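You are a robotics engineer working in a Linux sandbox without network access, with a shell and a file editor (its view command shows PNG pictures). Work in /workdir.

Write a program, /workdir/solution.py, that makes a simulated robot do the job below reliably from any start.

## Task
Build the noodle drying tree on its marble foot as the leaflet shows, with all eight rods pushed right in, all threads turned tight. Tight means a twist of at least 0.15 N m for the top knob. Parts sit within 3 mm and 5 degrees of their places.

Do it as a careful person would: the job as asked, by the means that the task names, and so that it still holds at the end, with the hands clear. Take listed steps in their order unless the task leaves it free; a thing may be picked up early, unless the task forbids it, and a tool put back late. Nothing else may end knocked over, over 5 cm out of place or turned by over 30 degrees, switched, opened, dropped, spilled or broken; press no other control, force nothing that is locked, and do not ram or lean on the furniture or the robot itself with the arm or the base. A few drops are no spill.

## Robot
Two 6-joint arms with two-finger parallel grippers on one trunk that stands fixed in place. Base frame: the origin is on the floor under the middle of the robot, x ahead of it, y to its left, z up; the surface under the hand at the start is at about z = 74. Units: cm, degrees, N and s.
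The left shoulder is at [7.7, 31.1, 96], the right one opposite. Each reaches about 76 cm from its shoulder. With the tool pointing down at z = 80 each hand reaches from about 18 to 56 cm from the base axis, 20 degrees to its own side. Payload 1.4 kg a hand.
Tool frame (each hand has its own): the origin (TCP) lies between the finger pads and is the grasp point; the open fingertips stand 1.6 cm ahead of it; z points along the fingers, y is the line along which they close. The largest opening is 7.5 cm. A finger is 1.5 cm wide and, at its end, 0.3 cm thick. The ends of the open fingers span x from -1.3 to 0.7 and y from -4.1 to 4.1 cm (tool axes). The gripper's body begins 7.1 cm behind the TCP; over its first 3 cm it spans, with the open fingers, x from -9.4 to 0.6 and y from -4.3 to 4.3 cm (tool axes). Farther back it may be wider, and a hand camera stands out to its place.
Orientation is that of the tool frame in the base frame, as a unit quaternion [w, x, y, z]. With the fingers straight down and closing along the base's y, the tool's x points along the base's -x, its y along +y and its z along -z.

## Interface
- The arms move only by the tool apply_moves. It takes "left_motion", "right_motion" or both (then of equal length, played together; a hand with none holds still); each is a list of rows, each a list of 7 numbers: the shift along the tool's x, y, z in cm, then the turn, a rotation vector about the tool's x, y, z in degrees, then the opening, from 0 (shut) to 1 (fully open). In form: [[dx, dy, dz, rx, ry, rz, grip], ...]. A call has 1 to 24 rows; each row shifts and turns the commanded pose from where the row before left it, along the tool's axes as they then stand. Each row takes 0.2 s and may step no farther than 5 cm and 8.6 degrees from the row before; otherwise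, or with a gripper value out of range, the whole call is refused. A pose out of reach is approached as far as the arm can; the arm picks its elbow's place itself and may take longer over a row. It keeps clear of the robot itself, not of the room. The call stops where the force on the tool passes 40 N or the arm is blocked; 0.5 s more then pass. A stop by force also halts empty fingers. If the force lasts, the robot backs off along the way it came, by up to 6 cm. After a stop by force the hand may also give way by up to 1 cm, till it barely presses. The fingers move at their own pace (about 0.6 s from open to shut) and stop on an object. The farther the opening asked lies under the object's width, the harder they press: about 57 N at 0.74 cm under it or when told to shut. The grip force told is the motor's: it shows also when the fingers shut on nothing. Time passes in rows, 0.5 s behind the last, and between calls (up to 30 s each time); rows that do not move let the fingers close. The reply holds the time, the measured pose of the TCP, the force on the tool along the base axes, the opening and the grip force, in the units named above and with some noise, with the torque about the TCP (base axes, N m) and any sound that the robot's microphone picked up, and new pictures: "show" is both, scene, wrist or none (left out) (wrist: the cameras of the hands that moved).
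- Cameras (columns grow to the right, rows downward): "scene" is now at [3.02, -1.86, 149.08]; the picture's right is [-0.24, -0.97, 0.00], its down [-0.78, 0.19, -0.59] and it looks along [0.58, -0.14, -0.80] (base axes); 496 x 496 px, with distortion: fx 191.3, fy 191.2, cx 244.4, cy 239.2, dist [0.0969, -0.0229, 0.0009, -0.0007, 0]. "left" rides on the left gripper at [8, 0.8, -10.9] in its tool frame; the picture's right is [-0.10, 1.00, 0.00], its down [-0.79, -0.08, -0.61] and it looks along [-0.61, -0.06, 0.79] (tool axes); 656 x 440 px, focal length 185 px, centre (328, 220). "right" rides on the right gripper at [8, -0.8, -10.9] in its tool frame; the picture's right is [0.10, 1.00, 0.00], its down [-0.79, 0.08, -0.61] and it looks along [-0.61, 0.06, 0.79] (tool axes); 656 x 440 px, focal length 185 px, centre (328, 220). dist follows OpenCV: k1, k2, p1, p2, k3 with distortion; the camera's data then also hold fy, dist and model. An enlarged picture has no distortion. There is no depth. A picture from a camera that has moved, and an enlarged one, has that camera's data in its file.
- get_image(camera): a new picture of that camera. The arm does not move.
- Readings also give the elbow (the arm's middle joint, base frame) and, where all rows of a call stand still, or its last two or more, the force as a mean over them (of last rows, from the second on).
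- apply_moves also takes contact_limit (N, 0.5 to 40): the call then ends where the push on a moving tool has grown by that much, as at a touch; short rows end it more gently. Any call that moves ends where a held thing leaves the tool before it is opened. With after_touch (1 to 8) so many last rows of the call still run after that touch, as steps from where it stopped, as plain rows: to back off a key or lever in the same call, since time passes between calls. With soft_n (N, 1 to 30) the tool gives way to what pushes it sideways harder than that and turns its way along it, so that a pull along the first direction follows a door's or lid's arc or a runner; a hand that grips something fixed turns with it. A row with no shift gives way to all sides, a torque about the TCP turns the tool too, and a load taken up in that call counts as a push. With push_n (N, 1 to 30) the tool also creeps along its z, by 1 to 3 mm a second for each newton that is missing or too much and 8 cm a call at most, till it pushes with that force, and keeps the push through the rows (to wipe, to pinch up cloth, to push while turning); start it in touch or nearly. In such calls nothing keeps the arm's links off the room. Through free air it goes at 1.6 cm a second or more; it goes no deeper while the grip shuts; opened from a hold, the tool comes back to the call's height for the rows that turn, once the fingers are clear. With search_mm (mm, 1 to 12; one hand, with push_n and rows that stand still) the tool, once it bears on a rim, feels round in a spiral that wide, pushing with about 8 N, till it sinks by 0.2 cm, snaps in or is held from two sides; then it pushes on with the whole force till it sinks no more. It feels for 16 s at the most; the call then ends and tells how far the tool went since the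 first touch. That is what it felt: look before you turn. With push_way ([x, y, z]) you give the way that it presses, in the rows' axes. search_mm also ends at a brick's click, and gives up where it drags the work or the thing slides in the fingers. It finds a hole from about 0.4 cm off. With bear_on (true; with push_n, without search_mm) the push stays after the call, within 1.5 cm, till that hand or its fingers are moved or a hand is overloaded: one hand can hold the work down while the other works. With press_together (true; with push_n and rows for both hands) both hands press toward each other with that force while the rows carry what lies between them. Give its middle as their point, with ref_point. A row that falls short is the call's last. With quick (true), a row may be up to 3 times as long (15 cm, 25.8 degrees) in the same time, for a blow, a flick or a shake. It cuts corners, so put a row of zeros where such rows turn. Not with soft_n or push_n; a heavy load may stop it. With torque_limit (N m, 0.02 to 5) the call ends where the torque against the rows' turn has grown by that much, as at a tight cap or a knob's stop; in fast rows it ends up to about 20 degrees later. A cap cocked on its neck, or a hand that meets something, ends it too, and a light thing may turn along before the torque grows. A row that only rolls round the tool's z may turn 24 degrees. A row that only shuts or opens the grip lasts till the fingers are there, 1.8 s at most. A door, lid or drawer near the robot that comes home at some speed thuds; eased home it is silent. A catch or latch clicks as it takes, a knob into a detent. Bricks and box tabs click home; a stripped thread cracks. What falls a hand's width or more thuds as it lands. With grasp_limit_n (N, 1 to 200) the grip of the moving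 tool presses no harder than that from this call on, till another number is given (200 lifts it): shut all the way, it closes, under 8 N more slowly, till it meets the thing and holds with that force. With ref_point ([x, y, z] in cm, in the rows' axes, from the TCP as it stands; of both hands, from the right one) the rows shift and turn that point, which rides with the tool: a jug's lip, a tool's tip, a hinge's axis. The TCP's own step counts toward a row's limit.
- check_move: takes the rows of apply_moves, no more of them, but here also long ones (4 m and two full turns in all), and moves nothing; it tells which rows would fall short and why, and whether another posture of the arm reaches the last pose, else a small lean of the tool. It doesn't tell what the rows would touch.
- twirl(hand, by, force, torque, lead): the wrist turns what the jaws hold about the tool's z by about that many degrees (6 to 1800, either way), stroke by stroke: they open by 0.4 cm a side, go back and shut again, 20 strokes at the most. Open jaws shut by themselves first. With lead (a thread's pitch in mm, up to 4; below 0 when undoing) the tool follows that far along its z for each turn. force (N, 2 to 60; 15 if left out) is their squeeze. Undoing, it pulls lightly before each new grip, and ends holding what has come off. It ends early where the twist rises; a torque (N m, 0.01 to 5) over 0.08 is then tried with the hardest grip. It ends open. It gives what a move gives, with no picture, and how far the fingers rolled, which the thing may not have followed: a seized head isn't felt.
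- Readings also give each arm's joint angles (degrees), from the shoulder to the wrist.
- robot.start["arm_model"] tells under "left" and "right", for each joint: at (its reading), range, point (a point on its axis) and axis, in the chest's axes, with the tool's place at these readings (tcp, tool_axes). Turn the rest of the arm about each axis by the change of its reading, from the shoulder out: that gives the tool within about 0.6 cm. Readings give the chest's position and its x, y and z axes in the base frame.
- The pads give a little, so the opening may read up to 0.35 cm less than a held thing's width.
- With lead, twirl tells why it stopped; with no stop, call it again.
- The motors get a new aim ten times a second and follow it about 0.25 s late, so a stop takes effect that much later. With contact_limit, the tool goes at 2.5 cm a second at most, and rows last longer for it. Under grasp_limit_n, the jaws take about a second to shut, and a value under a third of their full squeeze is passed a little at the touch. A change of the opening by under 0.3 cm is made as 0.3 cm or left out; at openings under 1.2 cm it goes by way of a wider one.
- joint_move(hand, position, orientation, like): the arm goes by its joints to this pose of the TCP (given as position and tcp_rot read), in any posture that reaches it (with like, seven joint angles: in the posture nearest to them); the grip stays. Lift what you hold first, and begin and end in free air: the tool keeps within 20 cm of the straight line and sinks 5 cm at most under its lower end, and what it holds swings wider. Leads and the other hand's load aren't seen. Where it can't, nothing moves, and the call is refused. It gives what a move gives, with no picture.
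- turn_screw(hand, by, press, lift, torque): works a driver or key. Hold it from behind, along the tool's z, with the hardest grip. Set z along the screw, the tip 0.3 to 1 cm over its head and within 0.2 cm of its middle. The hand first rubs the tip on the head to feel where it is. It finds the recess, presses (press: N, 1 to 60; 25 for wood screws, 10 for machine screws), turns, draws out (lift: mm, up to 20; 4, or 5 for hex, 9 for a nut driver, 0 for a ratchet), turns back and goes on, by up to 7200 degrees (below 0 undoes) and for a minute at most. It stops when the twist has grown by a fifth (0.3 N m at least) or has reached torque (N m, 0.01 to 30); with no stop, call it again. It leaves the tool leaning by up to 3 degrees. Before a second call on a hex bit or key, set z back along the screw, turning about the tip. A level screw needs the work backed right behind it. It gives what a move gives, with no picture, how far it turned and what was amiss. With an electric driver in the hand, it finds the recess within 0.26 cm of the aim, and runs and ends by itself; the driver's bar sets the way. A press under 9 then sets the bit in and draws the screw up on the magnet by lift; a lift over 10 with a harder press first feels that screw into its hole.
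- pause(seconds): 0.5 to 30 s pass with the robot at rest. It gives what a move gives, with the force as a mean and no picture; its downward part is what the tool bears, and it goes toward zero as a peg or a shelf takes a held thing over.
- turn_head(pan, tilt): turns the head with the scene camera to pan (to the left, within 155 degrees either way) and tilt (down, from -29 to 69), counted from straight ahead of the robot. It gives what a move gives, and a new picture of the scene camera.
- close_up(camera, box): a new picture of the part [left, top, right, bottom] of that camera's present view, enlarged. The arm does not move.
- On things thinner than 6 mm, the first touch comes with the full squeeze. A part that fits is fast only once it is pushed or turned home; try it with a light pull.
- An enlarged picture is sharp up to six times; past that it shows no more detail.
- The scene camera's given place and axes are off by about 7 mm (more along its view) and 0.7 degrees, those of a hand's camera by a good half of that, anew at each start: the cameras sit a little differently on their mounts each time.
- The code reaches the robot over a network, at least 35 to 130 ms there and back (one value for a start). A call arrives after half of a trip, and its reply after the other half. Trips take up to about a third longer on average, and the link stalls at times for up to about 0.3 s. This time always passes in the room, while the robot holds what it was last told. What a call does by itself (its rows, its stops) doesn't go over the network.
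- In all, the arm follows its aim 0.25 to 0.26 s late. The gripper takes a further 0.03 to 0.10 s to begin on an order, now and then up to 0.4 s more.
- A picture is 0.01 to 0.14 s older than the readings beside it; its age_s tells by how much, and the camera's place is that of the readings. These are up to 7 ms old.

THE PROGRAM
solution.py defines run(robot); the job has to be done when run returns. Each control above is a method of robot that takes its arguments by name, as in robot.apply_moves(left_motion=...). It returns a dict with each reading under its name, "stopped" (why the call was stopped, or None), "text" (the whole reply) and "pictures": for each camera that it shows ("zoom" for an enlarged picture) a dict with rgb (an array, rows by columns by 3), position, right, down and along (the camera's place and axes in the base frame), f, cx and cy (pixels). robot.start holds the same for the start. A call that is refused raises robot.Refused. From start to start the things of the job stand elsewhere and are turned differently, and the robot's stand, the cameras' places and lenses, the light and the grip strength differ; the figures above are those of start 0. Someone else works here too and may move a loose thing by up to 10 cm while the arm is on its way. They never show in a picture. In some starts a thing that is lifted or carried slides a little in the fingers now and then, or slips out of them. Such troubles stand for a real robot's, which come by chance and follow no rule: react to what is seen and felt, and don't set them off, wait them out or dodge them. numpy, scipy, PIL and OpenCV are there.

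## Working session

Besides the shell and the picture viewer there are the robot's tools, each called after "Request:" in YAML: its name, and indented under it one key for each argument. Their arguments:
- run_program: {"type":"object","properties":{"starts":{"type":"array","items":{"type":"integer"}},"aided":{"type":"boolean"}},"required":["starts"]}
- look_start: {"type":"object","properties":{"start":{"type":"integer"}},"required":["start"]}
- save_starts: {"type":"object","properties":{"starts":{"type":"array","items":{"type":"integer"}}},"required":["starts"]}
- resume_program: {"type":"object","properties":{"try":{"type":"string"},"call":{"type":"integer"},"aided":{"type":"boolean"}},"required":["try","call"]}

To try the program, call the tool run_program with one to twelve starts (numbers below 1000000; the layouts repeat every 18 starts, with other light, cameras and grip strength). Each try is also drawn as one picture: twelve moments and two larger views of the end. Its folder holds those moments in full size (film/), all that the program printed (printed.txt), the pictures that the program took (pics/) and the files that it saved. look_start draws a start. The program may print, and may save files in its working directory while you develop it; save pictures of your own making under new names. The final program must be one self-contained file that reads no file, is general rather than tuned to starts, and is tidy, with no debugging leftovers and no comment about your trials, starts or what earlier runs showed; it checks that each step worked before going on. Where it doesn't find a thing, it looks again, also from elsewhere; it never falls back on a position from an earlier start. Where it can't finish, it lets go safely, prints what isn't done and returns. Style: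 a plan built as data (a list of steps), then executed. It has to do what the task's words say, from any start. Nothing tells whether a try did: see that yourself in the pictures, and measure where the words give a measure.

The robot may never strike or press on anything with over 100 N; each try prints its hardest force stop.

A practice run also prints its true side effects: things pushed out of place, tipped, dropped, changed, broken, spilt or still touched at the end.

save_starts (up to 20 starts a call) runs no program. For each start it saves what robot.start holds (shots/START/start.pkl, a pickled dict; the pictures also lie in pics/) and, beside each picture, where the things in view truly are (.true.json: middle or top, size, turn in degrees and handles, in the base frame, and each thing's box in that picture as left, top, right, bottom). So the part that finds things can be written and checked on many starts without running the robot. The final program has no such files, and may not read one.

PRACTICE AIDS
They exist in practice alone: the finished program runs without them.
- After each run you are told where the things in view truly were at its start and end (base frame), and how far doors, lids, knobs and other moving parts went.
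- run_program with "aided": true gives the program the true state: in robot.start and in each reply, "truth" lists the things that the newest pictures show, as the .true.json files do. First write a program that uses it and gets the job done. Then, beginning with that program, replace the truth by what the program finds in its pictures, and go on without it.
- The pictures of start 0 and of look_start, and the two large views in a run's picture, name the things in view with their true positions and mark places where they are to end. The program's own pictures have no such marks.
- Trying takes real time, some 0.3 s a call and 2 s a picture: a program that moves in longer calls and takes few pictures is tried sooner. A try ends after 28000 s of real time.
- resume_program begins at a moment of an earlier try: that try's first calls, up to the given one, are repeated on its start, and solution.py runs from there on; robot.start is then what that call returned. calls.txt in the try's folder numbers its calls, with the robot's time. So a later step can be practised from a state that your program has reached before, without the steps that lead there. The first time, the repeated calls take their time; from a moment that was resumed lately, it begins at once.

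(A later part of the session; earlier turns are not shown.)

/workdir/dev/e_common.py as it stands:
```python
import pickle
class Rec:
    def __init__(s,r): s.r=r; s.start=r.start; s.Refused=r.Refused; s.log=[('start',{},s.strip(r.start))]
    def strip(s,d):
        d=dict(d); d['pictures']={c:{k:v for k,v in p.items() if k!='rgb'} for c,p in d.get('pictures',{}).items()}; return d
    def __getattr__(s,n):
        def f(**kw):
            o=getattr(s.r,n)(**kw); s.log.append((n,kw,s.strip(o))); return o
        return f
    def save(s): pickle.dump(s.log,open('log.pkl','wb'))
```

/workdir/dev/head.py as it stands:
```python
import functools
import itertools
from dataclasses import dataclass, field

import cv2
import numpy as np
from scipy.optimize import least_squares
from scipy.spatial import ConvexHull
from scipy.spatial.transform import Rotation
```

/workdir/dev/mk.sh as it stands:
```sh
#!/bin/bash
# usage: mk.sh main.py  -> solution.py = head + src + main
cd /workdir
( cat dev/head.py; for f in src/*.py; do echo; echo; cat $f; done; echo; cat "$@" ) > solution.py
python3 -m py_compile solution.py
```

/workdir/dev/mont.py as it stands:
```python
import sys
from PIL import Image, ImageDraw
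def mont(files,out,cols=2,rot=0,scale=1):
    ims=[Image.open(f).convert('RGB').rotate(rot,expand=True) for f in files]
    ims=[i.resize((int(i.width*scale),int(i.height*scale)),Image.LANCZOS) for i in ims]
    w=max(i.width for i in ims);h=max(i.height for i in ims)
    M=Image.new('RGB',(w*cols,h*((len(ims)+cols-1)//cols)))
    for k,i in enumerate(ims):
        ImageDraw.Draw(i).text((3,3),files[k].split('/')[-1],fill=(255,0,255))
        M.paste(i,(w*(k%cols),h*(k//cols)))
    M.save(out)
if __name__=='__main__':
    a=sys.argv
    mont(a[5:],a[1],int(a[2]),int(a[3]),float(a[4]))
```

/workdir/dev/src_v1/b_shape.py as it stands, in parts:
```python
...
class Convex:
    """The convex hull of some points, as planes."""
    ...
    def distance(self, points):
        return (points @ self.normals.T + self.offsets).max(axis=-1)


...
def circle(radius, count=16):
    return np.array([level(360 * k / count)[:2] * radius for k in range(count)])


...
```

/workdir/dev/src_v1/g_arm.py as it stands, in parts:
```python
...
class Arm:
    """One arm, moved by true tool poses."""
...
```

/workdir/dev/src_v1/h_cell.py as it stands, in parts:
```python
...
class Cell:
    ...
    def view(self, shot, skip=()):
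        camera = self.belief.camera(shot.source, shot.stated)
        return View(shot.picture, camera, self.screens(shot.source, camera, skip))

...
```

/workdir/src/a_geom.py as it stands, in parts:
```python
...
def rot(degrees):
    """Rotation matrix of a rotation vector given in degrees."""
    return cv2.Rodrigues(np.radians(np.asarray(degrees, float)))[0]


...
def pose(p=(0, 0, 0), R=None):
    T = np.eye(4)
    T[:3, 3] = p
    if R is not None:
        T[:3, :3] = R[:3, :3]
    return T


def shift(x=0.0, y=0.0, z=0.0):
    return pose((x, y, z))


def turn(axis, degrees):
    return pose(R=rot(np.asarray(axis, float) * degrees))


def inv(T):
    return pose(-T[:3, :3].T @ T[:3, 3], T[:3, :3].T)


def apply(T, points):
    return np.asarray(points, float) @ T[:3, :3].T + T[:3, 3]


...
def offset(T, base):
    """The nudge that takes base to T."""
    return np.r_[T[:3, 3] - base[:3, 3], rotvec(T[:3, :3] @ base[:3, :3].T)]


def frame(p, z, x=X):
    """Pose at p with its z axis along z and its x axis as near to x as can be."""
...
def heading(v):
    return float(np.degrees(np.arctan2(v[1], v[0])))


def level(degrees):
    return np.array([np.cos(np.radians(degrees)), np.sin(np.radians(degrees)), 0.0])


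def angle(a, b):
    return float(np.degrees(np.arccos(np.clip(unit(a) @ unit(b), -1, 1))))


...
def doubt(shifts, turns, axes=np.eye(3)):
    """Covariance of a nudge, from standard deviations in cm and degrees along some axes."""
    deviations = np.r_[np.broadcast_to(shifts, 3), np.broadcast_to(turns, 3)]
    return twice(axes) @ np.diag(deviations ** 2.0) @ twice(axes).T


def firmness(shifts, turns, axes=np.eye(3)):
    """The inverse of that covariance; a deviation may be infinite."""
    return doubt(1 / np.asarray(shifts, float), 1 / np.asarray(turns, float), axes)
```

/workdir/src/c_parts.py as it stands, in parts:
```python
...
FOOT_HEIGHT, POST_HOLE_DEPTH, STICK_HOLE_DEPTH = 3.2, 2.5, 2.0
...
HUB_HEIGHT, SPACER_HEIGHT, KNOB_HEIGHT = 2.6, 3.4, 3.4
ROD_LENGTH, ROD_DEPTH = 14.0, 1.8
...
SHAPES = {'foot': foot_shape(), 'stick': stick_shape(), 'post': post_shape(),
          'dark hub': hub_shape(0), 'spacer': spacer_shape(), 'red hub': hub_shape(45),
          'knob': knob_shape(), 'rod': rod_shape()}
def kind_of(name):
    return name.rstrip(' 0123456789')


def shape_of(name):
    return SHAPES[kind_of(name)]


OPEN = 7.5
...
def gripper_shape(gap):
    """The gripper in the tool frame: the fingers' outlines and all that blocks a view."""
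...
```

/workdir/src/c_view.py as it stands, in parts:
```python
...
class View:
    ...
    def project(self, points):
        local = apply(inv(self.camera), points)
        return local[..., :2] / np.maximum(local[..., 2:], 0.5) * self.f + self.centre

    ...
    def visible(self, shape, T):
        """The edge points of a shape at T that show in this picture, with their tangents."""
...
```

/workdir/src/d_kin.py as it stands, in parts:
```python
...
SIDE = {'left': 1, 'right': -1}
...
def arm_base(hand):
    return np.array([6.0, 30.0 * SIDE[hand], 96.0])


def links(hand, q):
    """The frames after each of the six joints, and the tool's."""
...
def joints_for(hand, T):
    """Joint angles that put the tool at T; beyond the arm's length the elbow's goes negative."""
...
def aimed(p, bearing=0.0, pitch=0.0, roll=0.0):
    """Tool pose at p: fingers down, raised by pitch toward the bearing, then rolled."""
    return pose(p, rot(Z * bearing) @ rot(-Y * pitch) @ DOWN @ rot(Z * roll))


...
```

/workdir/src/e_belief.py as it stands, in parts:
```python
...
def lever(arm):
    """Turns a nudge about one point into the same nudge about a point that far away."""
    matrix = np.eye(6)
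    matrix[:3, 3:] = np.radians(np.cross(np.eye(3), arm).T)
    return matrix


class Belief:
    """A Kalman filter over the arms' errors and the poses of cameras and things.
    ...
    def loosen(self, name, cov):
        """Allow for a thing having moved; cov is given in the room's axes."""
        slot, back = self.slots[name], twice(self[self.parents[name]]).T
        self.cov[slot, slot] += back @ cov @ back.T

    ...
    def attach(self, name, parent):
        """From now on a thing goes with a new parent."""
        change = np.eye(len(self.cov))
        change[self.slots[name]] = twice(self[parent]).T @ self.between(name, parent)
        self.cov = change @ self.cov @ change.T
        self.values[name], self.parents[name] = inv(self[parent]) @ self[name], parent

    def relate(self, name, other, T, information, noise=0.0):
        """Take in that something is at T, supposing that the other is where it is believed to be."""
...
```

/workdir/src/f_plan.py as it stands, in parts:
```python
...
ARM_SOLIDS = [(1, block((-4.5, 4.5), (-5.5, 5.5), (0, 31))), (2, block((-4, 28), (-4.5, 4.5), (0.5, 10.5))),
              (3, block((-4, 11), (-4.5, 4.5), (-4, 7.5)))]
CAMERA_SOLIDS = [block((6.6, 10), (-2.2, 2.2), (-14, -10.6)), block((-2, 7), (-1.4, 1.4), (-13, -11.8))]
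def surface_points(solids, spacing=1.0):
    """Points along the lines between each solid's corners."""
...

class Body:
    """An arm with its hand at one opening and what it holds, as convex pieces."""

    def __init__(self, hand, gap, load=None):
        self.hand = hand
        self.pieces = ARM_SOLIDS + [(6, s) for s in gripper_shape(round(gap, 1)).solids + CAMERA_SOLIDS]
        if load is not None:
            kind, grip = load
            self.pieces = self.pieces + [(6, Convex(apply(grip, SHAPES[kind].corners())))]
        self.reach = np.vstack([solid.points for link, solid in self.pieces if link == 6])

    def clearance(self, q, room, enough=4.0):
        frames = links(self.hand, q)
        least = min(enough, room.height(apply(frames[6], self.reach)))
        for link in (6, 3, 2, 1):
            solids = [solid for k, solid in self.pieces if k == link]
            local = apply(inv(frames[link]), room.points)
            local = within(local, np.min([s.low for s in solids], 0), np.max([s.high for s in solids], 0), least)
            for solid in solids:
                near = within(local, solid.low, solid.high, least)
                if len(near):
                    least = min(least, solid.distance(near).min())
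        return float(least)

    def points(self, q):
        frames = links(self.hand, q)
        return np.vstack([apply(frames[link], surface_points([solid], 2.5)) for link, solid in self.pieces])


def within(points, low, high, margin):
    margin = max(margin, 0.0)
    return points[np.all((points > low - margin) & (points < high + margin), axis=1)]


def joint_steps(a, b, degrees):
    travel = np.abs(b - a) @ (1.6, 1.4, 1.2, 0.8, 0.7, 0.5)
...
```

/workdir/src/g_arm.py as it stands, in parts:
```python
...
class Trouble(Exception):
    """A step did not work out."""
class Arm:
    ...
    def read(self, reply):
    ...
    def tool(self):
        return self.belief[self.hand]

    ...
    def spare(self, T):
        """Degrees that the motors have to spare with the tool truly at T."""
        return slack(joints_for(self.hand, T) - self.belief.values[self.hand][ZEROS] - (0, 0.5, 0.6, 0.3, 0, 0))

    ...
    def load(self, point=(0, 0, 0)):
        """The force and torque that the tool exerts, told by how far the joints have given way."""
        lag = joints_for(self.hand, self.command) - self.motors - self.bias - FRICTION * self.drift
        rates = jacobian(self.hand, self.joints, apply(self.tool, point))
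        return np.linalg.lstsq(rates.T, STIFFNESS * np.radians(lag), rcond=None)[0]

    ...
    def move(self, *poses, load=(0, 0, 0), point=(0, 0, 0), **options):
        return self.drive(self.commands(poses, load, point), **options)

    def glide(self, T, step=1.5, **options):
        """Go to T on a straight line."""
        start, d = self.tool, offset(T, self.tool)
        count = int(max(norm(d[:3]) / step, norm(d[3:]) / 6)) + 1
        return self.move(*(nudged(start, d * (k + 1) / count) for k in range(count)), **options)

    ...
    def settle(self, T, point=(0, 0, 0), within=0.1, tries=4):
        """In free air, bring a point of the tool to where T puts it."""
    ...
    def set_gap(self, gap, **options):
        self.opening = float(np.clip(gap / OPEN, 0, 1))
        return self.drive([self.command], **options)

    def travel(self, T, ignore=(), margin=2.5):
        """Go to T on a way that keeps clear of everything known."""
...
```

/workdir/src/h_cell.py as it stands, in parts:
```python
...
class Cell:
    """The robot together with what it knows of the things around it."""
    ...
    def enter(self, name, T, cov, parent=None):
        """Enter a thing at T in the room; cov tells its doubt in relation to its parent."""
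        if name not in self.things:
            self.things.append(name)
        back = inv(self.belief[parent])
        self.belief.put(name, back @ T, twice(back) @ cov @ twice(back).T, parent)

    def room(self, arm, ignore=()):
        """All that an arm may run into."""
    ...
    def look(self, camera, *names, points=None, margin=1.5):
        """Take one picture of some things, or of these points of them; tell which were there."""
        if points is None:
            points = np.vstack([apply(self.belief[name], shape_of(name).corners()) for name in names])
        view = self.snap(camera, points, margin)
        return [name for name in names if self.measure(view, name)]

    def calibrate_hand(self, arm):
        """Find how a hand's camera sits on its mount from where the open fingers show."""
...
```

```bash
cd /workdir && python3 - <<'E'
p='/workdir/src/f_plan.py';s=open(p).read()
a=s.index('class Body:');b=s.index('def within(')
s=s[:a]+'''class Body:
    """An arm with its hand at one opening and what it holds, as convex pieces.

    The fingers' distances count so many times as much as those of the rest.
    """

    def __init__(self, hand, gap, load=None, fingers=1.0):
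        *tips, palm, wrist = gripper_shape(round(gap, 1)).solids
        if load is not None:
            kind, grip = load
            tips.append(Convex(apply(grip, SHAPES[kind].corners())))
        self.hand = hand
        self.groups = [(6, tips, fingers), (6, [palm, wrist] + CAMERA_SOLIDS, 1.0)]
        self.groups += [(link, [solid], 1.0) for link, solid in ARM_SOLIDS]
        self.corners = [np.vstack([solid.points for solid in solids]) for _, solids, _ in self.groups]

    def clearance(self, q, room, enough=4.0):
        frames, least = links(self.hand, q), enough
        for (link, solids, weight), corners in zip(self.groups, self.corners):
            if link == 6:
                least = min(least, weight * room.height(apply(frames[link], corners)))
            local = apply(inv(frames[link]), room.points)
            local = within(local, corners.min(axis=0), corners.max(axis=0), least)
            for solid in solids if len(local) else []:
                near = within(local, solid.low, solid.high, least / weight)
                if len(near):
                    least = min(least, weight * solid.distance(near).min())
        return float(least)

    def points(self, q):
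        frames = links(self.hand, q)
        return np.vstack([apply(frames[link], surface_points(solids, 2.0)) for link, solids, _ in self.groups])


'''+s[b:]
open(p,'w').write(s)
E
cat > src/i_hold.py <<'E'
# ---------------------------------------------------------------- ways to hold a part

@dataclass
class Holding:
    """How a kind of part may be held: lean from its axis, height on it, depth short of the TCP."""
    width: float
    leans: tuple
    heights: tuple
    depths: tuple
    turns: int = 4
    length: float = 0.0    # given where either end may be up

    def grasps(self):
        """Tool poses in the part's frame, each with a cost; the first of each list is liked best."""
        for lean, height, depth in itertools.product(self.leans, self.heights, self.depths):
            cost = abs(lean - self.leans[0]) / 60 + abs(height - self.heights[0]) / 8
            cost += abs(depth - self.depths[0]) / 2
            yield cost, shift(z=height) @ aimed((0, 0, 0), 0, lean) @ shift(z=-depth)

    def twins(self, flips=True):
        """The moves that leave the part looking the same."""
        twins = [turn(Z, 360 * k / self.turns) for k in range(self.turns)]
        if self.length and flips:
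            twins += [S @ shift(z=self.length) @ turn(Y, 180) for S in twins]
        return twins


UPRIGHT_LEANS = (35, 25, 15, 45, 55, 65, 80, 95, 110)
HOLDING = {
    'stick': Holding(1.0, (65, 75, 85, 95, 105), (8.5, 10, 11.5), (0.7, 1.0)),
    'post': Holding(2.4, (65, 75, 85, 95, 105), (11, 13), (0.7, 1.0)),
    'dark hub': Holding(6.0, UPRIGHT_LEANS[:5], (1.7,), (0.2, 0.6, 1.0)),
    'red hub': Holding(6.0, UPRIGHT_LEANS[:5], (1.7,), (0.2, 0.6, 1.0)),
    'spacer': Holding(2.6, UPRIGHT_LEANS, (2.0,), (0.2, 0.6, 1.0), length=SPACER_HEIGHT),
    'knob': Holding(3.25, UPRIGHT_LEANS, (2.1,), (0.0, 0.4, 0.8), turns=24),
    'rod': Holding(1.0, (70, 55, 85, 100, 115, 125), (9, 11, 7), (0.7,), turns=24, length=ROD_LENGTH),
}
HOVER = 5.0


def gap_for(name):
    return min(OPEN, HOLDING[kind_of(name)].width + 2.0)


def unease(arm, body, room, poses, limit=np.inf):
    """What it costs to have the tool at all these poses; infinite where that can't be."""
    cost = 2.5 * np.exp(-(min(arm.spare(T) for T in poses) - 2) / 7)
    if cost > min(2.5, limit):
        return np.inf
    clearance = np.inf
    for T in poses:
        clearance = min(clearance, body.clearance(joints_for(arm.hand, T), room))
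        if clearance < 0.5:
            return np.inf
    return cost + 2.5 * np.exp(-(clearance - 0.5) / 0.7)


def cheapest(arm, body, room, choices, limit=np.inf):
    """Of (cost, tool poses, label) choices, the one that costs least, as (cost, label)."""
    best = (limit, None)
    for cost, poses, label in sorted(choices, key=lambda c: c[0] - arm.spare(c[1][0]) / 100):
        if cost < best[0]:
            total = cost + unease(arm, body, room, poses, best[0] - cost)
            if total < best[0]:
                best = (total, label)
    return best if best[1] is not None else (np.inf, None)


def ways_to_take(name, place, grasp):
    """The choices for taking a part that lies at some place with a grasp or one of its twins."""
    for S in HOLDING[kind_of(name)].twins():
        T = place @ S @ grasp
        if T[2, 2] < 0.1 and abs(T[2, 1]) < 0.35:
            yield 2 * abs(T[2, 1]), [T, shift(z=HOVER) @ T], S


def ways_to_fit(name, seat, stroke, grasp):
    """The choices for fitting a part so held into its seat, and for drawing the hand back."""
    for S in HOLDING[kind_of(name)].twins(flips=False):
        T = seat @ S @ grasp
        yield 0.0, [seat @ shift(z=stroke + 2.5) @ S @ grasp, T, T @ shift(z=-3)], S


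def choose_grasp(cell, arm, name, seat, stroke):
    """The grasp that best suits both taking a part and fitting it, as (cost, twin, grasp)."""
    body = Body(arm.hand, gap_for(name), fingers=2.5)
    there, gone = cell.room(arm), cell.room(arm, [name])
    best = (np.inf, None, None)
    for cost, grasp in sorted(HOLDING[kind_of(name)].grasps(), key=lambda g: g[0]):
        taking, twin = cheapest(arm, body, there, ways_to_take(name, cell.belief[name], grasp), best[0] - cost)
        if twin is not None:
            cost += taking
            cost += cheapest(arm, body, gone, ways_to_fit(name, seat, stroke, grasp), best[0] - cost)[0]
            if cost < best[0]:
                best = (cost, twin, grasp)
    return best
E
cat > src/j_skills.py <<'E'
# ---------------------------------------------------------------- taking and fitting parts

def rename_axes(belief, name, twin):
    """Describe a symmetric part by another of its equal frames."""
    slot, before = belief.slots[name], belief.values[name]
    belief.values[name] = before @ twin
    change = np.eye(len(belief.cov))
    change[slot, slot] = lever(belief.values[name][:3, 3] - before[:3, 3])
    belief.cov = change @ belief.cov @ change.T


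def close_on(cell, arm, name, squeeze=200):
    """Shut the fingers and tell whether they hold the part."""
    arm.set_gap(0, grasp_limit_n=squeeze)
    width = HOLDING[kind_of(name)].width
    if not width - 0.5 < arm.gap < width + 0.2:
        return False
    belief, arm.held = cell.belief, name
    belief.attach(name, arm.hand)
    belief.loosen(name, doubt((0.08, 0.3, 0.08), (3, 1, 3), arm.tool))
    centre_in_hand(belief, arm)
    return True


def centre_in_hand(belief, arm):
    """The pads centre what they hold and square it to themselves."""
    grip = arm.grip
    along = -grip[:3, 3] @ grip[:3, 2]
    axis = grip[:3, 2] * (1, 0, 1)
    side = grip[:3, 0] if HOLDING[kind_of(arm.held)].turns > 4 else np.cross(Y, axis) * np.sign(grip[1, 1])
    squared = frame(apply(grip, (0, 0, along)) * (1, 0, 1), axis, side) @ shift(z=-along)
    carry = lever(arm.tool[:3, 3] - belief[arm.held][:3, 3])
    information = carry.T @ firmness((np.inf, 0.02, np.inf), (0.3, np.inf, 0.3), arm.tool) @ carry
    belief.relate(arm.held, arm.hand, arm.tool @ squared, information)


def take(cell, arm, name, grasp):
    """Pick a part up with a grasp that is given in the part's frame."""
    belief = cell.belief
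    arm.opening = gap_for(name) / OPEN
    arm.travel(shift(z=HOVER) @ belief[name] @ grasp)
    if not cell.look(arm.camera, name):
        raise Trouble(f'the {name} is not where it was')
    arm.glide(shift(z=2.0) @ belief[name] @ grasp)
    cell.look(arm.camera, name)
    arm.settle(shift(z=2.0) @ belief[name] @ grasp, within=0.15)
    arm.glide(belief[name] @ grasp, step=1.0)
    if not close_on(cell, arm, name):
        raise Trouble(f'the fingers missed the {name}')
    arm.glide(shift(z=HOVER) @ arm.tool)
E
cat > dev/e_dbg.py <<'E'
import pickle,traceback,time,os
np.set_printoptions(precision=2,suppress=True,linewidth=200)
_n=[0];BASE=[0]
def CN(cell): return BASE[0]+len(cell.robot.log)-1
def _note(self,view,name,fit,prior):
    _n[0]+=1
    im=view.rgb.copy()
    sh=shape_of(name)
    for T,c in ((prior,(255,0,255)),(fit.pose,(0,255,255))):
        for u in view.project(apply(T,view.visible(sh,T)[0])):
            cv2.circle(im,tuple(np.round(u*16).astype(int).tolist()),12,c,-1,cv2.LINE_AA,4)
    cv2.putText(im,f'{_n[0]} {name} {fit.support:.2f} c{CN(self)}',(5,20),0,.6,(255,255,0),2)
    cv2.imwrite(f'fit_{_n[0]:03d}.jpg',im[...,::-1],[1,88])
    if not hasattr(view,'saved'):
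        view.saved=1;SHOTS.append(dict(call=CN(self),cam=view.name,camera=view.camera,poses={n:self.belief[n] for n in self.things+list(SIDE)},gaps={h:a.gap for h,a in self.arms.items()}))
    LOG(f'  fit{_n[0]} c{CN(self)} {view.name[:5]} {name} sup {fit.support:.2f} n {fit.count} d',offset(fit.pose,prior))
SHOTS=[]
Cell.note=_note
_log=open('dbg.txt','w')
def LOG(*a): print(*a,file=_log,flush=True)
def extra(r): return [l for l in r['text'].split('\n') if not l.startswith(('left_','right_','time','chest','head','left joints','right joints'))]
_call=Cell.call
def _logged(self,control,**kw):
    r=_call(self,control,**kw);self.last=r if 'time' in r else getattr(self,'last',None)
    if control not in('close_up','get_image','turn_head') and (extra(r) or r['stopped']): LOG(f'  ! c{CN(self)}',r['stopped'],extra(r))
    return r
Cell.call=_logged
def show(arm,tag,*more):
    r=arm.cell.last
    LOG(f'c{CN(arm.cell)} t{r["time"]:.0f}',tag,arm.hand,'p',arm.tool[:3,3],'F',np.array(r[arm.hand+'_wrist_force']),'gap',arm.gap,*more)
def checkpoint(c,tag):
    st=dict(call=CN(c),belief=vars(c.belief),arms={h:{k:v for k,v in vars(a).items() if k not in('cell','belief')} for h,a in c.arms.items()},
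        cell={k:v for k,v in vars(c).items() if k not in('robot','belief','arms','last')})
    pickle.dump(st,open(f'ck_{tag.replace(" ","_")}.pkl','wb'));LOG('== checkpoint',tag,'call',CN(c))
def restore(robot,path):
    st=pickle.load(open(path,'rb'));c=Cell.__new__(Cell);vars(c).update(st['cell']);c.robot=robot
    c.belief=Belief();vars(c.belief).update(st['belief']);c.arms={h:Arm(c,h) for h in SIDE}
    for h,a in c.arms.items(): vars(a).update(st['arms'][h])
    BASE[0]=st['call'];c.last=robot.start;return c
def cheat(c,truth):
    k=0;by=-90
    for t in truth:
        if t['name']=='post board': by=t['yaw'];c.slabs.append((pose((*t['centre'][:2],75),rot(Z*by)),(14.5,13)))
    for t in truth:
        n,p,y=t['name'],np.array(t['centre']),t['yaw']
        flat=doubt((.4,.4,.05),(.2,.2,3));lying=doubt((.5,.5,.05),(.2,.2,3))
        if n=='marble foot': c.enter('foot',pose(p+1.6*Z,rot(Z*y)),doubt((.4,.4,.03),(.05,.05,2)))
        if n=='noodle post': c.enter('post',frame(p,level(by),Z)@shift(z=-12.45),lying)
        if n=='lifting stick': c.enter('stick',frame(p,level(by),Z)@shift(z=-7),lying)
        if n in('dark hub','red hub'): c.enter(n,pose(p-1.3*Z,rot(Z*y)),flat)
        if n=='hub spacer': c.enter('spacer',pose(p-1.7*Z,rot(Z*y)),flat)
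        if n=='top knob': c.enter('knob',pose(p-1.7*Z),flat)
        if n=='drying rod': k+=1;c.enter(f'rod {k}',frame(p,level(y+90),Z)@shift(z=-7),lying)
def run(robot):
    robot=Rec(robot)
    try: main(robot)
    except Exception: traceback.print_exc(file=_log);_log.flush()
    robot.save();pickle.dump(SHOTS,open('shots.pkl','wb'))
E
cat > dev/e4.py <<'E'
def seated(arm,seat): return offset(inv(seat)@arm.cell.belief[arm.held],np.eye(4))
def line_up(c,arm,name,parent,rel,stroke,mouth):
    B=c.belief;grasp=inv(arm.grip)
    body=Body(arm.hand,gap_for(name),fingers=2.5)
    cost,S=cheapest(arm,body,c.room(arm),ways_to_fit(name,B[parent]@rel,stroke,grasp));rel=rel@S;LOG('fit cost',cost)
    at=lambda h:B[parent]@rel@shift(z=h)@inv(arm.grip)
    arm.travel(at(stroke+2.5));B.loosen(name,doubt((.1,.02,.1),(.2,1,.2),arm.tool))
    c.look(arm.camera,name,parent);LOG('grip',offset(arm.grip,inv(grasp)))
    tip=arm.grip[:3,3]
    arm.glide(at(stroke+.6));arm.settle(at(stroke+.6),tip)
    c.look(arm.camera,name,parent,points=apply(B[parent]@rel,[(0,0,stroke)]),margin=mouth)
    for k in range(5):
        arm.settle(at(stroke+.4),tip,within=.03,tries=1);show(arm,'settle',seated(arm,B[parent]@rel),'bias',arm.bias)
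    c.look(arm.camera,name,parent,points=apply(B[parent]@rel,[(0,0,stroke)]),margin=mouth)
    LOG('doubt',np.sqrt(np.diag(B.doubt(name,parent))))
    return rel
def push(c,arm,name,parent,rel,most=10):
    B=c.belief;seat=B[parent]@rel;f=0;tip=arm.grip[:3,3]
    for k in range(16):
        left=seated(arm,seat)[2];T=seat@shift(z=left-.6)@inv(arm.grip)
        arm.move(*[seat@shift(z=left-.2*j)@inv(arm.grip) for j in (1,2,3)],load=-seat[:3,2]*f,point=tip)
        show(arm,f'push {f}',seated(arm,seat),arm.load(tip))
        if left-seated(arm,seat)[2]<.15:
            f+=2.5
            if f>most: break
        else: f=max(0,f-1)
    c.look(arm.camera,name,parent)
    arm.move(arm.tool)
def main(robot):
    c=Cell(robot);R=c.arms['right'];L=c.arms['left'];B=c.belief
    cheat(c,robot.start['truth'])
    LOG(c.calibrate_hand(R));F=B['foot'][:3,3];be=heading(F-arm_base('right'))
    for d,dz,pit,roll in ((0,14,20,0),(40,9,50,0),(-40,9,50,0)):
        R.travel(aimed(F+dz*Z,be+d,pit,roll));c.look(R.camera,'foot')
    checkpoint(c,'foot')
    for name,rel,stroke in (('stick',shift(5,-5,-STICK_HOLE_DEPTH),STICK_HOLE_DEPTH),('post',shift(z=-POST_HOLE_DEPTH),POST_HOLE_DEPTH)):
        t=time.time();cost,S,G=choose_grasp(c,R,name,B['foot']@rel,stroke);LOG(name,cost,time.time()-t,G[:3,3],angle(G[:3,2],-Z))
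        rename_axes(B,name,S);take(c,R,name,G);show(R,'taken');checkpoint(c,name+' taken')
        c.look(R.camera,name)
        rel=line_up(c,R,name,'foot',rel,stroke,2.5);checkpoint(c,name+' lined')
        push(c,R,name,'foot',rel)
        R.set_gap(gap_for(name));B.attach(name,'foot');R.held=None;B.loosen(name,doubt(.1,1.5))
        R.glide(R.tool@shift(z=-5));c.look(R.camera,name,'foot');LOG('rel',offset(B.values[name],rel),rel[:3,3])
        checkpoint(c,name)
E
dev/mk.sh dev/e_common.py dev/e_dbg.py dev/e4.py
cat > dev/t17.py <<'E'
exec(open('/workdir/dev/load.py').read())
os.chdir('/tmp');exec(open('/workdir/dev/e_dbg.py').read());os.chdir('/workdir')
class Fake:
    def __init__(s,k): s.start=pickle.load(open(f'shots/{k}/start.pkl','rb'))
def fake(k):
    c=Cell(Fake(k));cheat(c,json.load(open(f'shots/{k}/pics/000_scene.true.json'))['things']);return c
if __name__=='__main__':
  for k in (0,2,5,14):
    c=fake(k);R=c.arms['right'];B=c.belief
    c.belief.motors['left']=np.array([-60,0,90,60,90,0.])
    post=B['foot']@shift(z=-2.5)
    for name,seat,stroke in (('stick',B['foot']@shift(5,-5,-2),2),('post',post,2.5),('dark hub',post@shift(z=15),9.9),('spacer',post@shift(z=17.6),7.3),('red hub',post@shift(z=21)@turn(Z,45),3.9),('knob',post@shift(z=23.6),1.3)):
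        t=time.time();cost,S,G=choose_grasp(c,R,name,seat,stroke)
        print(k,name,round(cost,2),round(time.time()-t,1),*(() if G is None else (G[:3,3],round(angle(G[:3,2],-Z)))))
        c.enter(name,seat,doubt(.1,.1))
E
python3 dev/t17.py
```

```text
0 stick 1.6 0.2 [-0.97  0.   10.26] 75
0 post 5.68 0.1 [-0.91  0.   13.42] 65
0 dark hub 2.01 0.1 [-0.71  0.    2.41] 45
0 spacer 1.1 0.2 [-0.71  0.    2.71] 45
0 red hub 1.07 0.1 [-0.71  0.    2.41] 45
0 knob 1.1 0.8 [-0.57  0.    2.67] 45
2 stick 1.25 0.1 [-0.68  0.   11.68] 75
2 post 3.42 0.1 [-0.91  0.   13.42] 65
2 dark hub inf 0.1
2 spacer 1.06 0.1 [-0.71  0.    2.71] 45
2 red hub 1.78 0.1 [-0.14  0.    1.84] 45
2 knob 1.13 0.6 [-0.28  0.    2.38] 45
5 stick 0.77 0.1 [-0.63  0.   10.3 ] 65
5 post 2.83 0.1 [-0.91  0.   13.42] 65
5 dark hub 4.44 0.1 [-0.71  0.    2.41] 45
5 spacer inf 0.1
5 red hub inf 0.1
5 knob 1.59 0.4 [-0.57  0.    2.67] 45
14 stick 0.75 0.1 [-0.63  0.    8.8 ] 65
14 post 3.77 0.1 [-0.91  0.   13.42] 65
14 dark hub 2.02 0.1 [-0.82  0.    2.27] 55
14 spacer 1.42 0.1 [-0.71  0.    2.71] 45
14 red hub 1.34 0.1 [-0.14  0.    1.84] 45
14 knob 1.36 0.7 [-0.57  0.    2.67] 45
```

```bash
cd /workdir && sed -i "s/    LOG(c.calibrate_hand(R));F=/    L.travel(aimed((25,45,95),30,10));LOG(c.calibrate_hand(R));F=/" dev/e4.py && dev/mk.sh dev/e_common.py dev/e_dbg.py dev/e4.py
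```

```text
(no output)
```

Request:
run_program:
  starts: [2,14]
  aided: true

```text
start 2: the program ran to its end; ended at 52 s after 41 calls; force stops 0; side effects: none; picture: runs/010_start2/film.png
truly, at the start (base frame, cm): marble foot middle [40.8, 4.9, 75.6], turned -51.0 degrees; noodle post middle [46.1, -24.4, 76.2], turned -93.0 degrees; dark hub middle [25.6, -14.3, 76.3], turned 43.0 degrees; hub spacer middle [41.7, -39.3, 76.7], turned -21.0 degrees; red hub middle [34.1, -23.2, 76.3], turned 13.0 degrees; drying rod middle [23.1, 28.8, 76.3], turned -1.0 degrees; drying rod middle [26.5, 28.8, 76.3], turned -1.0 degrees; drying rod middle [29.9, 28.7, 76.3], turned -1.0 degrees; drying rod middle [33.2, 28.6, 76.3], turned -1.0 degrees; drying rod middle [36.6, 28.6, 76.3], turned -1.0 degrees; drying rod middle [40.0, 28.5, 76.3], turned -1.0 degrees; drying rod middle [43.4, 28.4, 76.3], turned -1.0 degrees; drying rod middle [46.8, 28.4, 76.3], turned -1.0 degrees; lifting stick middle [40.5, -23.9, 76.3], turned -134.0 degrees; top knob middle [32.2, -37.8, 76.7], turned -110.0 degrees; rod board middle [34.9, 28.6, 75.1], turned -91.0 degrees
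truly, at the end (base frame, cm): marble foot middle [40.8, 4.9, 75.6], turned -51.0 degrees; noodle post middle [46.1, -24.3, 76.2], turned -92.0 degrees; dark hub middle [25.6, -14.3, 76.3], turned 43.0 degrees; hub spacer middle [41.8, -39.3, 76.7], turned -21.0 degrees; red hub middle [34.2, -23.2, 76.3], turned 13.0 degrees; drying rod middle [23.1, 28.8, 76.3], turned -1.0 degrees; drying rod middle [26.5, 28.8, 76.3], turned -1.0 degrees; drying rod middle [29.9, 28.7, 76.3], turned -1.0 degrees; drying rod middle [33.2, 28.6, 76.3], turned -1.0 degrees; drying rod middle [36.6, 28.6, 76.3], turned -1.0 degrees; drying rod middle [40.0, 28.5, 76.3], turned -1.0 degrees; drying rod middle [43.4, 28.4, 76.3], turned -1.0 degrees; drying rod middle [46.8, 28.4, 76.3], turned -1.0 degrees; lifting stick middle [34.8, -7.9, 76.3], turned -141.0 degrees; top knob middle [32.3, -37.7, 76.7], turned -110.0 degrees; post board middle [36.2, -25.9, 74.9], turned -83.0 degrees

start 14: the program ran to its end; ended at 113 s after 84 calls; force stops 0; side effects: none; picture: runs/010_start14/film.png
truly, at the start (base frame, cm): marble foot middle [49.1, 1.5, 75.6], turned -72.0 degrees; noodle post middle [54.6, -28.8, 76.2], turned -100.0 degrees; dark hub middle [42.1, -24.5, 76.3], turned -120.0 degrees; hub spacer middle [34.1, -38.1, 76.7], turned -30.0 degrees; red hub middle [30.5, -25.0, 76.1], turned 152.0 degrees; drying rod middle [32.1, 28.7, 76.3], turned -16.0 degrees; drying rod middle [35.4, 27.8, 76.3], turned -16.0 degrees; drying rod middle [38.7, 26.9, 76.3], turned -16.0 degrees; drying rod middle [41.9, 26.0, 76.3], turned -16.0 degrees; drying rod middle [45.2, 25.1, 76.3], turned -16.0 degrees; drying rod middle [48.5, 24.1,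 76.3], turned -16.0 degrees; drying rod middle [51.7, 23.2, 76.3], turned -16.0 degrees; drying rod middle [55.0, 22.3, 76.3], turned -16.0 degrees; lifting stick middle [49.1, -27.8, 76.3], turned -168.0 degrees; top knob middle [50.4, -43.6, 76.7], turned -74.0 degrees; rod board middle [43.6, 25.5, 75.1], turned -106.0 degrees
truly, at the end (base frame, cm): marble foot middle [49.1, 1.5, 75.6], turned -72.0 degrees; noodle post middle [44.0, -0.1, 87.8], turned 18.0 degrees; dark hub middle [42.1, -24.5, 76.3], turned -120.0 degrees; hub spacer middle [34.1, -38.1, 76.7], turned -30.0 degrees; red hub middle [30.5, -25.0, 76.1], turned 152.0 degrees; drying rod middle [32.1, 28.7, 76.3], turned -16.0 degrees; drying rod middle [35.4, 27.8, 76.3], turned -16.0 degrees; drying rod middle [38.7, 26.9, 76.3], turned -16.0 degrees; drying rod middle [41.9, 26.0, 76.3], turned -16.0 degrees; drying rod middle [45.2, 25.1, 76.3], turned -16.0 degrees; drying rod middle [48.5, 24.1, 76.3], turned -16.0 degrees; drying rod middle [51.7, 23.2, 76.3], turned -16.0 degrees; drying rod middle [55.0, 22.3, 76.3], turned -16.0 degrees; lifting stick middle [45.9, -4.8, 82.0], turned 18.0 degrees; top knob middle [50.4, -43.6, 76.7], turned -74.0 degrees; rod board middle [43.6, 25.5, 75.1], turned -106.0 degrees
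```

```bash
cd /workdir && ls runs && cat runs/010*/dbg.txt | cut -c1-220
```

```text
002_start1
003_start0
004_start0
005_start0
006_start13
007_start0
008_start0
009_start0
010_start14
010_start2
True
  fit1 c4 right foot sup 0.91 n 302 d [-1.12 -0.83 -1.09 -0.41  3.36 -3.13]
  fit2 c6 right foot sup 0.90 n 259 d [-0.11  0.13 -0.11 -0.05  0.55 -0.04]
  fit3 c8 right foot sup 0.94 n 290 d [-0.03  0.05  0.15  0.28  0.04 -0.08]
== checkpoint foot call 8
stick 0.7438930899270413 0.08406496047973633 [-0.63  0.    8.8 ] 65.0
  fit4 c10 right stick sup 0.83 n 103 d [ 0.32  0.06 -0.03 -0.07 -0.09  2.24]
  fit5 c12 right stick sup 0.84 n 179 d [-0.05  0.05 -0.04 -0.11 -0.3  -0.03]
c18 t29 taken right p [ 49.45 -29.52  81.86] F [ 1.1 -0.8 -1.5] gap 0.9
== checkpoint stick taken call 18
  fit6 c19 right stick sup 0.88 n 126 d [-0.05  0.03 -0.12  0.78 -0.03  0.45]
fit cost 0.07819089736452939
  fit7 c21 right stick sup 0.73 n 126 d [ 0.13  0.01 -0.04 -0.01 -0.33  0.01]
  fit8 c21 right foot sup 0.91 n 281 d [-0.09 -0.11 -0.18  0.    0.38 -0.28]
grip [-0.02 -0.02  0.1   0.01 -0.15 -0.04]
  fit9 c27 right stick sup 0.65 n 37 d [ 0.1   0.06 -0.09  0.4  -1.   -0.01]
  fit10 c27 right foot sup 0.65 n 90 d [ 0.08  0.06  0.08  0.12 -0.   -0.1 ]
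c28 t42 settle right p [45.49 -5.12 86.71] F [ 0.2 -1.6  0. ] gap 0.9 [ 0.11  0.04  2.62  0.07 -0.22  0.06] bias [ 0.16  0.13  0.15 -0.55  0.23 -0.12]
c29 t43 settle right p [45.44 -5.14 86.53] F [0.7 1.3 0.2] gap 0.9 [ 0.05  0.04  2.44  0.08 -0.16  0.13] bias [ 0.18  0.12  0.1  -0.36  0.33 -0.08]
c30 t44 settle right p [45.42 -5.14 86.51] F [-0.9 -0.6  0. ] gap 0.9 [ 0.04  0.04  2.42  0.07 -0.22  0.06] bias [ 0.16  0.08  0.   -0.06  0.35 -0.06]
c31 t45 settle right p [45.42 -5.16 86.52] F [-0.5 -0.5  0. ] gap 0.9 [ 0.04  0.02  2.43  0.07 -0.24 -0.37] bias [ 0.05  0.04 -0.06  0.16  0.01 -0.22]
c32 t45 settle right p [45.38 -5.16 86.43] F [-0.5  0.4  0.1] gap 0.9 [-0.04 -0.03  2.34 -0.37  0.01  0.36] bias [ 0.02 -0.01 -0.13  0.29  0.1   0.11]
  fit11 c33 right stick sup 0.69 n 39 d [ 0.16  0.07 -0.06  0.38 -0.98 -0.05]
  fit12 c33 right foot sup 0.74 n 95 d [ 0.03  0.09 -0.01  0.15  0.    0.2 ]
doubt [0.08 0.03 0.04 0.27 0.6  0.42]
== checkpoint stick lined call 33
c34 t47 push 0 right p [45.39 -5.17 85.9 ] F [0.1 0.6 0.4] gap 0.9 [-0.05  0.05  1.8   0.12  0.12 -0.12] [ 0.41 -0.21 -1.3   0.13 -0.25  0.1 ]
c35 t48 push 0 right p [45.42 -5.19 85.33] F [-0.3 -0.4  0.1] gap 0.9 [-0.02 -0.01  1.23 -0.06 -0.02 -0.09] [ 0.48 -0.04 -0.39  0.04  0.03  0.06]
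c36 t50 push 0 right p [45.43 -5.24 84.68] F [ 0.8 -0.1  0. ] gap 0.9 [-0.03 -0.08  0.57 -0.13  0.06 -0.26] [ 0.2  -0.81  0.3   0.16  0.09  0.17]
c37 t51 push 0 right p [45.47 -5.21 83.99] F [ 1.2 -0.1  0.4] gap 0.9 [ 0.   -0.05 -0.11 -0.05  0.14 -0.25] [-1.13 -1.17  0.55  0.23 -0.2   0.16]
c38 t52 push 0 right p [45.53 -5.2  83.89] F [-3.6 -1.5  4.7] gap 0.9 [ 0.13 -0.05 -0.21  0.04 -0.29 -0.33] [ 1.63  0.6  -5.    0.26 -0.74  0.11]
c39 t53 push 2.5 right p [45.49 -5.19 83.81] F [-2.9 -1.4  8.2] gap 0.9 [ 0.14 -0.02 -0.28  0.07 -0.56 -0.  ] [ 3.06  2.44 -6.85 -0.2  -0.14 -0.17]
c40 t55 push 5.0 right p [45.51 -5.19 83.76] F [-3.7 -1.3  9.7] gap 0.9 [ 0.14 -0.04 -0.33 -0.04 -0.45  0.2 ] [ 2.45  2.6  -9.99 -0.15 -0.44 -0.26]
c41 t56 push 7.5 right p [45.55 -5.26 83.72] F [-2.4 -1.2 11.2] gap 0.9 [ 0.1  -0.14 -0.38 -0.2  -0.09 -0.28] [  1.59   0.53 -14.06   0.43  -1.13   0.12]
c42 t57 push 10.0 right p [45.45 -5.34 83.55] F [-2.4 -1.  14.1] gap 0.9 [ 0.   -0.2  -0.55 -0.29 -0.24 -0.19] [  3.42   2.33 -15.12  -0.08  -0.26  -0.1 ]
c43 t58 push 9.0 right p [45.56 -5.28 83.61] F [-5.4 -2.4 15.7] gap 0.9 [ 0.15 -0.17 -0.48 -0.25 -0.4  -0.27] [  2.68   1.85 -15.74   0.16  -0.83  -0.03]
  fit13 c44 right stick sup 0.80 n 80 d [ 0.04  0.02 -0.02 -0.14  0.22 -0.03]
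  fit14 c44 right foot sup 0.74 n 355 d [-0.07 -0.16 -0.35 -0.6   0.41  0.02]
  fit15 c48 right stick sup 0.91 n 154 d [ 0.07  0.09  0.25 -0.77  1.65 -0.45]
  fit16 c48 right foot sup 0.76 n 358 d [ 0.1   0.17  0.28  0.5  -0.31 -0.06]
rel [ 0.    0.57  0.01 -0.69 -0.03 -0.62] [ 5. -5. -2.]
== checkpoint stick call 48
post 2.866378576428966 0.13959312438964844 [-0.97  0.   13.26] 75.0
  fit17 c51 right post sup 0.89 n 325 d [-0.25  0.01 -0.02  0.03  0.09  2.11]
  fit18 c53 right post sup 0.91 n 248 d [ 0.08 -0.03 -0.02 -0.11  0.34 -0.01]
c59 t84 taken right p [ 55.04 -29.81  82.06] F [-4.6  0.6 -2.6] gap 2.35
== checkpoint post taken call 59
  fit19 c60 right post sup 0.75 n 187 d [-0.07 -0.09 -0.05  0.84  0.03  0.38]
fit cost 1.1774274922141634
  fit20 c62 right post sup 0.85 n 200 d [ 0.24  0.11  0.12 -0.7   2.24 -0.03]
  fit21 c62 right foot sup 0.94 n 48 d [-0.03  0.02 -0.02  0.34  0.14 -0.28]
grip [-0.12  0.01  0.15  0.02  2.21 -0.  ]
  fit22 c66 right post sup 0.41 n 30 d [ 0.05  0.07 -0.    0.28 -0.27 -0.  ]
  fit23 c66 right foot sup 0.95 n 18 d [ 0.04  0.03  0.08  0.25 -0.11 -0.08]
c67 t96 settle right p [47.54  0.66 90.75] F [-0.5 -0.3 -0.3] gap 2.35 [ 0.03  0.01  2.98 -0.01 -0.17  0.02] bias [ 0.11 -0.11 -0.26 -1.28  0.35  0.06]
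c68 t97 settle right p [47.58  0.59 90.65] F [-0.1 -0.5 -0.7] gap 2.35 [-0.01 -0.08  2.88  0.    0.08 -0.39] bias [ 0.08 -0.11 -0.18 -1.44  0.07 -0.04]
c69 t98 settle right p [47.6   0.75 90.72] F [ 2.2  1.5 -1.4] gap 2.35 [ 0.15  0.07  2.96 -0.08 -0.33  0.14] bias [ 0.05 -0.26 -0.13 -1.08  0.1   0.14]
c70 t98 settle right p [47.41  0.67 90.57] F [-1.  -1.   0.4] gap 2.35 [-0.15  0.15  2.8   0.39  0.08  0.09] bias [ 0.01 -0.23 -0.36 -0.95  0.19 -0.14]
c71 t99 settle right p [47.59  0.59 90.77] F [-0.9  0.6 -1.9] gap 2.35 [ 0.01 -0.11  3.   -0.15  0.02 -0.04] bias [ 0.07 -0.09 -0.32 -1.14  0.19 -0.04]
  fit24 c72 right post sup 0.42 n 30 d [ 0.03  0.03 -0.01  0.17 -0.21  0.01]
  fit25 c72 right foot sup 0.95 n 17 d [ 0.01  0.03  0.03  0.18 -0.02 -0.06]
doubt [0.13 0.07 0.08 0.27 0.66 0.45]
== checkpoint post lined call 72
c73 t101 push 0 right p [47.73  0.74 90.55] F [-1.3 -0.6  1.5] gap 2.35 [ 0.38  0.12  2.8   0.38 -0.84 -0.04] [-0.47 -0.17  0.24 -0.03  0.1  -0.02]
c74 t102 push 0 right p [47.7   0.67 90.55] F [-0.6  0.   1. ] gap 2.35 [ 0.4   0.08  2.82  0.5  -1.12 -0.2 ] [ 1.61  1.33 -0.6  -0.29  0.41 -0.12]
c75 t103 push 2.5 right p [47.6   0.72 90.48] F [-2.9 -0.4  4.8] gap 2.35 [ 0.26  0.11  2.74  0.3  -0.82 -0.24] [ 1.69  0.48 -3.59 -0.04  0.22  0.07]
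c76 t104 push 5.0 right p [47.56  0.7  90.4 ] F [-2.9 -2.1  8. ] gap 2.35 [ 0.16  0.06  2.65  0.08 -0.63 -0.09] [ 1.97  1.33 -7.17 -0.09 -0.02 -0.06]
c77 t106 push 7.5 right p [47.56  0.66 90.27] F [-5.2 -1.8 10.3] gap 2.35 [ 0.15 -0.    2.52 -0.   -0.61 -0.19] [ 2.17  1.08 -9.39 -0.06  0.1   0.  ]
c78 t107 push 10.0 right p [47.55  0.56 90.09] F [-4.  -1.9 12.6] gap 2.35 [ 0.02 -0.16  2.33 -0.28 -0.24 -0.39] [  2.33   0.61 -13.14   0.18  -0.27   0.14]
c79 t108 push 9.0 right p [47.6   0.58 90.19] F [-5.1 -2.  12.6] gap 2.35 [ 0.21 -0.17  2.45 -0.28 -0.83 -0.44] [  3.67   1.24 -12.44   0.08   0.07   0.11]
  fit26 c80 right post sup 0.85 n 200 d [ 0.07  0.01  0.08 -0.17  0.4   0.04]
  fit27 c80 right foot sup 0.08 n 66 d [ 0.01  0.03 -0.02  0.05  0.01  0.04]
  fit28 c84 right post sup 0.38 n 322 d [-0.05  0.1  -0.01 -1.26 -1.03 -0.54]
  fit29 c84 right foot sup 0.88 n 56 d [-0.03  0.03  0.    0.23  0.09 -0.08]
rel [ 0.06  0.52  2.95  1.32  0.2  -0.78] [ 0.   0.  -2.5]
== checkpoint post call 84
True
  fit1 c4 right foot sup 0.73 n 385 d [-0.14  1.58  0.13  1.51 -0.76 -1.62]
  fit2 c6 right foot sup 0.87 n 276 d [-0.46 -0.11  0.05  0.37 -1.53 -0.5 ]
  fit3 c8 right foot sup 0.94 n 298 d [-0.14  0.54  0.62  1.94 -1.68 -0.2 ]
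== checkpoint foot call 8
stick 1.3762445342433245 0.15600204467773438 [-0.68  0.   11.68] 75.0
  fit4 c10 right stick sup 0.89 n 179 d [-1.95 -0.58 -0.3  -0.27  0.42  6.22]
  fit5 c12 right stick sup 0.85 n 193 d [-0.17  0.03 -0.2  -0.07 -0.34  0.19]
c17 t25 taken right p [ 39.92 -28.99  82.4 ] F [ 1.3 -0.9 -0.2] gap 0.91
== checkpoint stick taken call 17
  fit6 c18 right stick sup 0.96 n 83 d [ 0.07  0.14 -0.12  0.95  0.11 -0.24]
fit cost 0.7108751326245001
  fit7 c21 right stick sup 0.93 n 84 d [ 0.02 -0.04  0.01 -0.69  0.66  0.01]
  fit8 c21 right foot sup 0.93 n 195 d [ 0.06  0.13  0.22  0.38  0.23 -0.07]
grip [ 0.   -0.02  0.01 -0.01  0.74 -0.03]
  fit9 c23 right stick sup 0.75 n 29 d [-0.   -0.01 -0.01 -0.01 -0.1  -0.03]
  fit10 c23 right foot sup 0.88 n 94 d [ 0.07  0.01 -0.04  0.14 -0.05 -0.2 ]
c24 t36 settle right p [37.95 -3.06 89.17] F [ 0.3 -1.   1.5] gap 0.91 [ 0.08 -0.01  2.24  0.06  0.02  0.05] bias [ 0.01 -0.45 -0.18  0.31 -0.   -0.05]
c25 t36 settle right p [37.85 -3.07 89.25] F [ 0.5  0.5 -1. ] gap 0.91 [-0.06  0.05  2.31  0.09  0.28  0.2 ] bias [ 0.08 -0.45 -0.1   0.04  0.22 -0.07]
c26 t37 settle right p [37.89 -3.13 89.53] F [-0.7 -0.6  0.7] gap 0.91 [ 0.04 -0.09  2.61 -0.19 -0.25 -0.21] bias [ 0.02 -0.17 -0.14 -0.02 -0.01  0.02]
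c27 t38 settle right p [37.74 -2.99 89.28] F [-0.4 -0.9 -0.4] gap 0.91 [-0.03  0.2   2.35  0.17 -0.01  0.37] bias [-0.04 -0.26 -0.23  0.16  0.21 -0.05]
c28 t39 settle right p [37.85 -3.15 89.24] F [ 0.3 -0.4  2.3] gap 0.91 [-0.1  -0.06  2.3  -0.09  0.23 -0.22] bias [-0.1  -0.25 -0.24  0.   -0.01 -0.04]
  fit11 c29 right stick sup 0.71 n 29 d [ 0.   -0.01 -0.01 -0.02 -0.1  -0.02]
  fit12 c29 right foot sup 0.88 n 87 d [-0.02  0.03 -0.03  0.    0.1  -0.05]
doubt [0.06 0.06 0.04 0.42 0.44 0.4 ]
== checkpoint stick lined call 29
c30 t40 push 0 right p [37.96 -3.04 88.99] F [1.9 0.5 1.2] gap 0.91 [ 0.23 -0.    2.07  0.09 -0.67 -0.15] [ 0.88  0.54 -1.23  0.01  0.01  0.05]
c31 t42 push 0 right p [38.01 -2.98 88.94] F [ 0.  -0.7  2. ] gap 0.91 [ 0.39  0.02  2.04  0.14 -1.05 -0.12] [ 1.53  0.27 -2.42  0.22 -0.07  0.15]
c32 t43 push 2.5 right p [37.9  -3.02 88.84] F [-1.5 -2.1  5. ] gap 0.91 [ 0.23  0.07  1.93  0.19 -0.79  0.09] [ 1.83  1.98 -6.46  0.13 -0.33 -0.09]
c33 t44 push 5.0 right p [37.9  -3.08 88.74] F [-2.  -1.5  7.6] gap 0.91 [ 0.24  0.05  1.83  0.34 -1.04 -0.15] [ 3.02  2.09 -7.12 -0.25  0.32  0.06]
c34 t45 push 7.5 right p [37.8  -3.05 88.63] F [-3.5 -1.8 11.5] gap 0.91 [ 0.15  0.17  1.72  0.51 -0.93  0.09] [  3.37   3.1  -10.86  -0.27   0.13  -0.07]
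c35 t46 push 10.0 right p [37.69 -3.09 88.39] F [-3.7 -2.2 12.3] gap 0.91 [ 0.02  0.22  1.48  0.61 -0.82 -0.11] [  4.99   2.55 -11.73  -0.45   0.8    0.23]
c36 t48 push 9.0 right p [37.79 -2.92 88.41] F [-3.7 -1.5 12.8] gap 0.91 [ 0.32  0.3   1.52  0.56 -1.39  0.36] [  3.26   2.87 -10.51  -0.55   0.52  -0.08]
  fit13 c37 right stick sup 0.87 n 76 d [-0.05 -0.03  0.02 -0.31  0.37 -0.01]
  fit14 c37 right foot sup 0.16 n 259 d [ 0.02 -0.03 -0.08 -0.12 -0.07 -0.  ]
  fit15 c41 right stick sup 0.27 n 91 d [-0.04  0.04 -0.01 -2.45 -2.46 -0.16]
  fit16 c41 right foot sup 0.83 n 287 d [ 0.16  0.07  0.19  0.16 -0.   -0.14]
rel [0.01 0.54 1.96 2.02 0.14 0.22] [ 5. -5. -2.]
== checkpoint stick call 41
Traceback (most recent call last):
  File "solution.py", line 1332, in run
    try: main(robot)
         ~~~~^^^^^^^
  File "solution.py", line 1371, in main
    t=time.time();cost,S,G=choose_grasp(c,R,name,B['foot']@rel,stroke);LOG(name,cost,time.time()-t,G[:3,3],angle(G[:3,2],-Z))
                                                                                                   ~^^^^^^
TypeError: 'NoneType' object is not subscriptable
```

```bash
cd /workdir && python3 dev/mont.py /tmp/a.png 3 180 0.8 runs/010_start14/fit_0{07,11,12,13,17,20,24,26,28}.jpg; python3 dev/mont.py /tmp/b.png 3 180 0.8 runs/010_start2/fit_0{01,03,07,11,12,13}.jpg
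```

```text
(no output)
```

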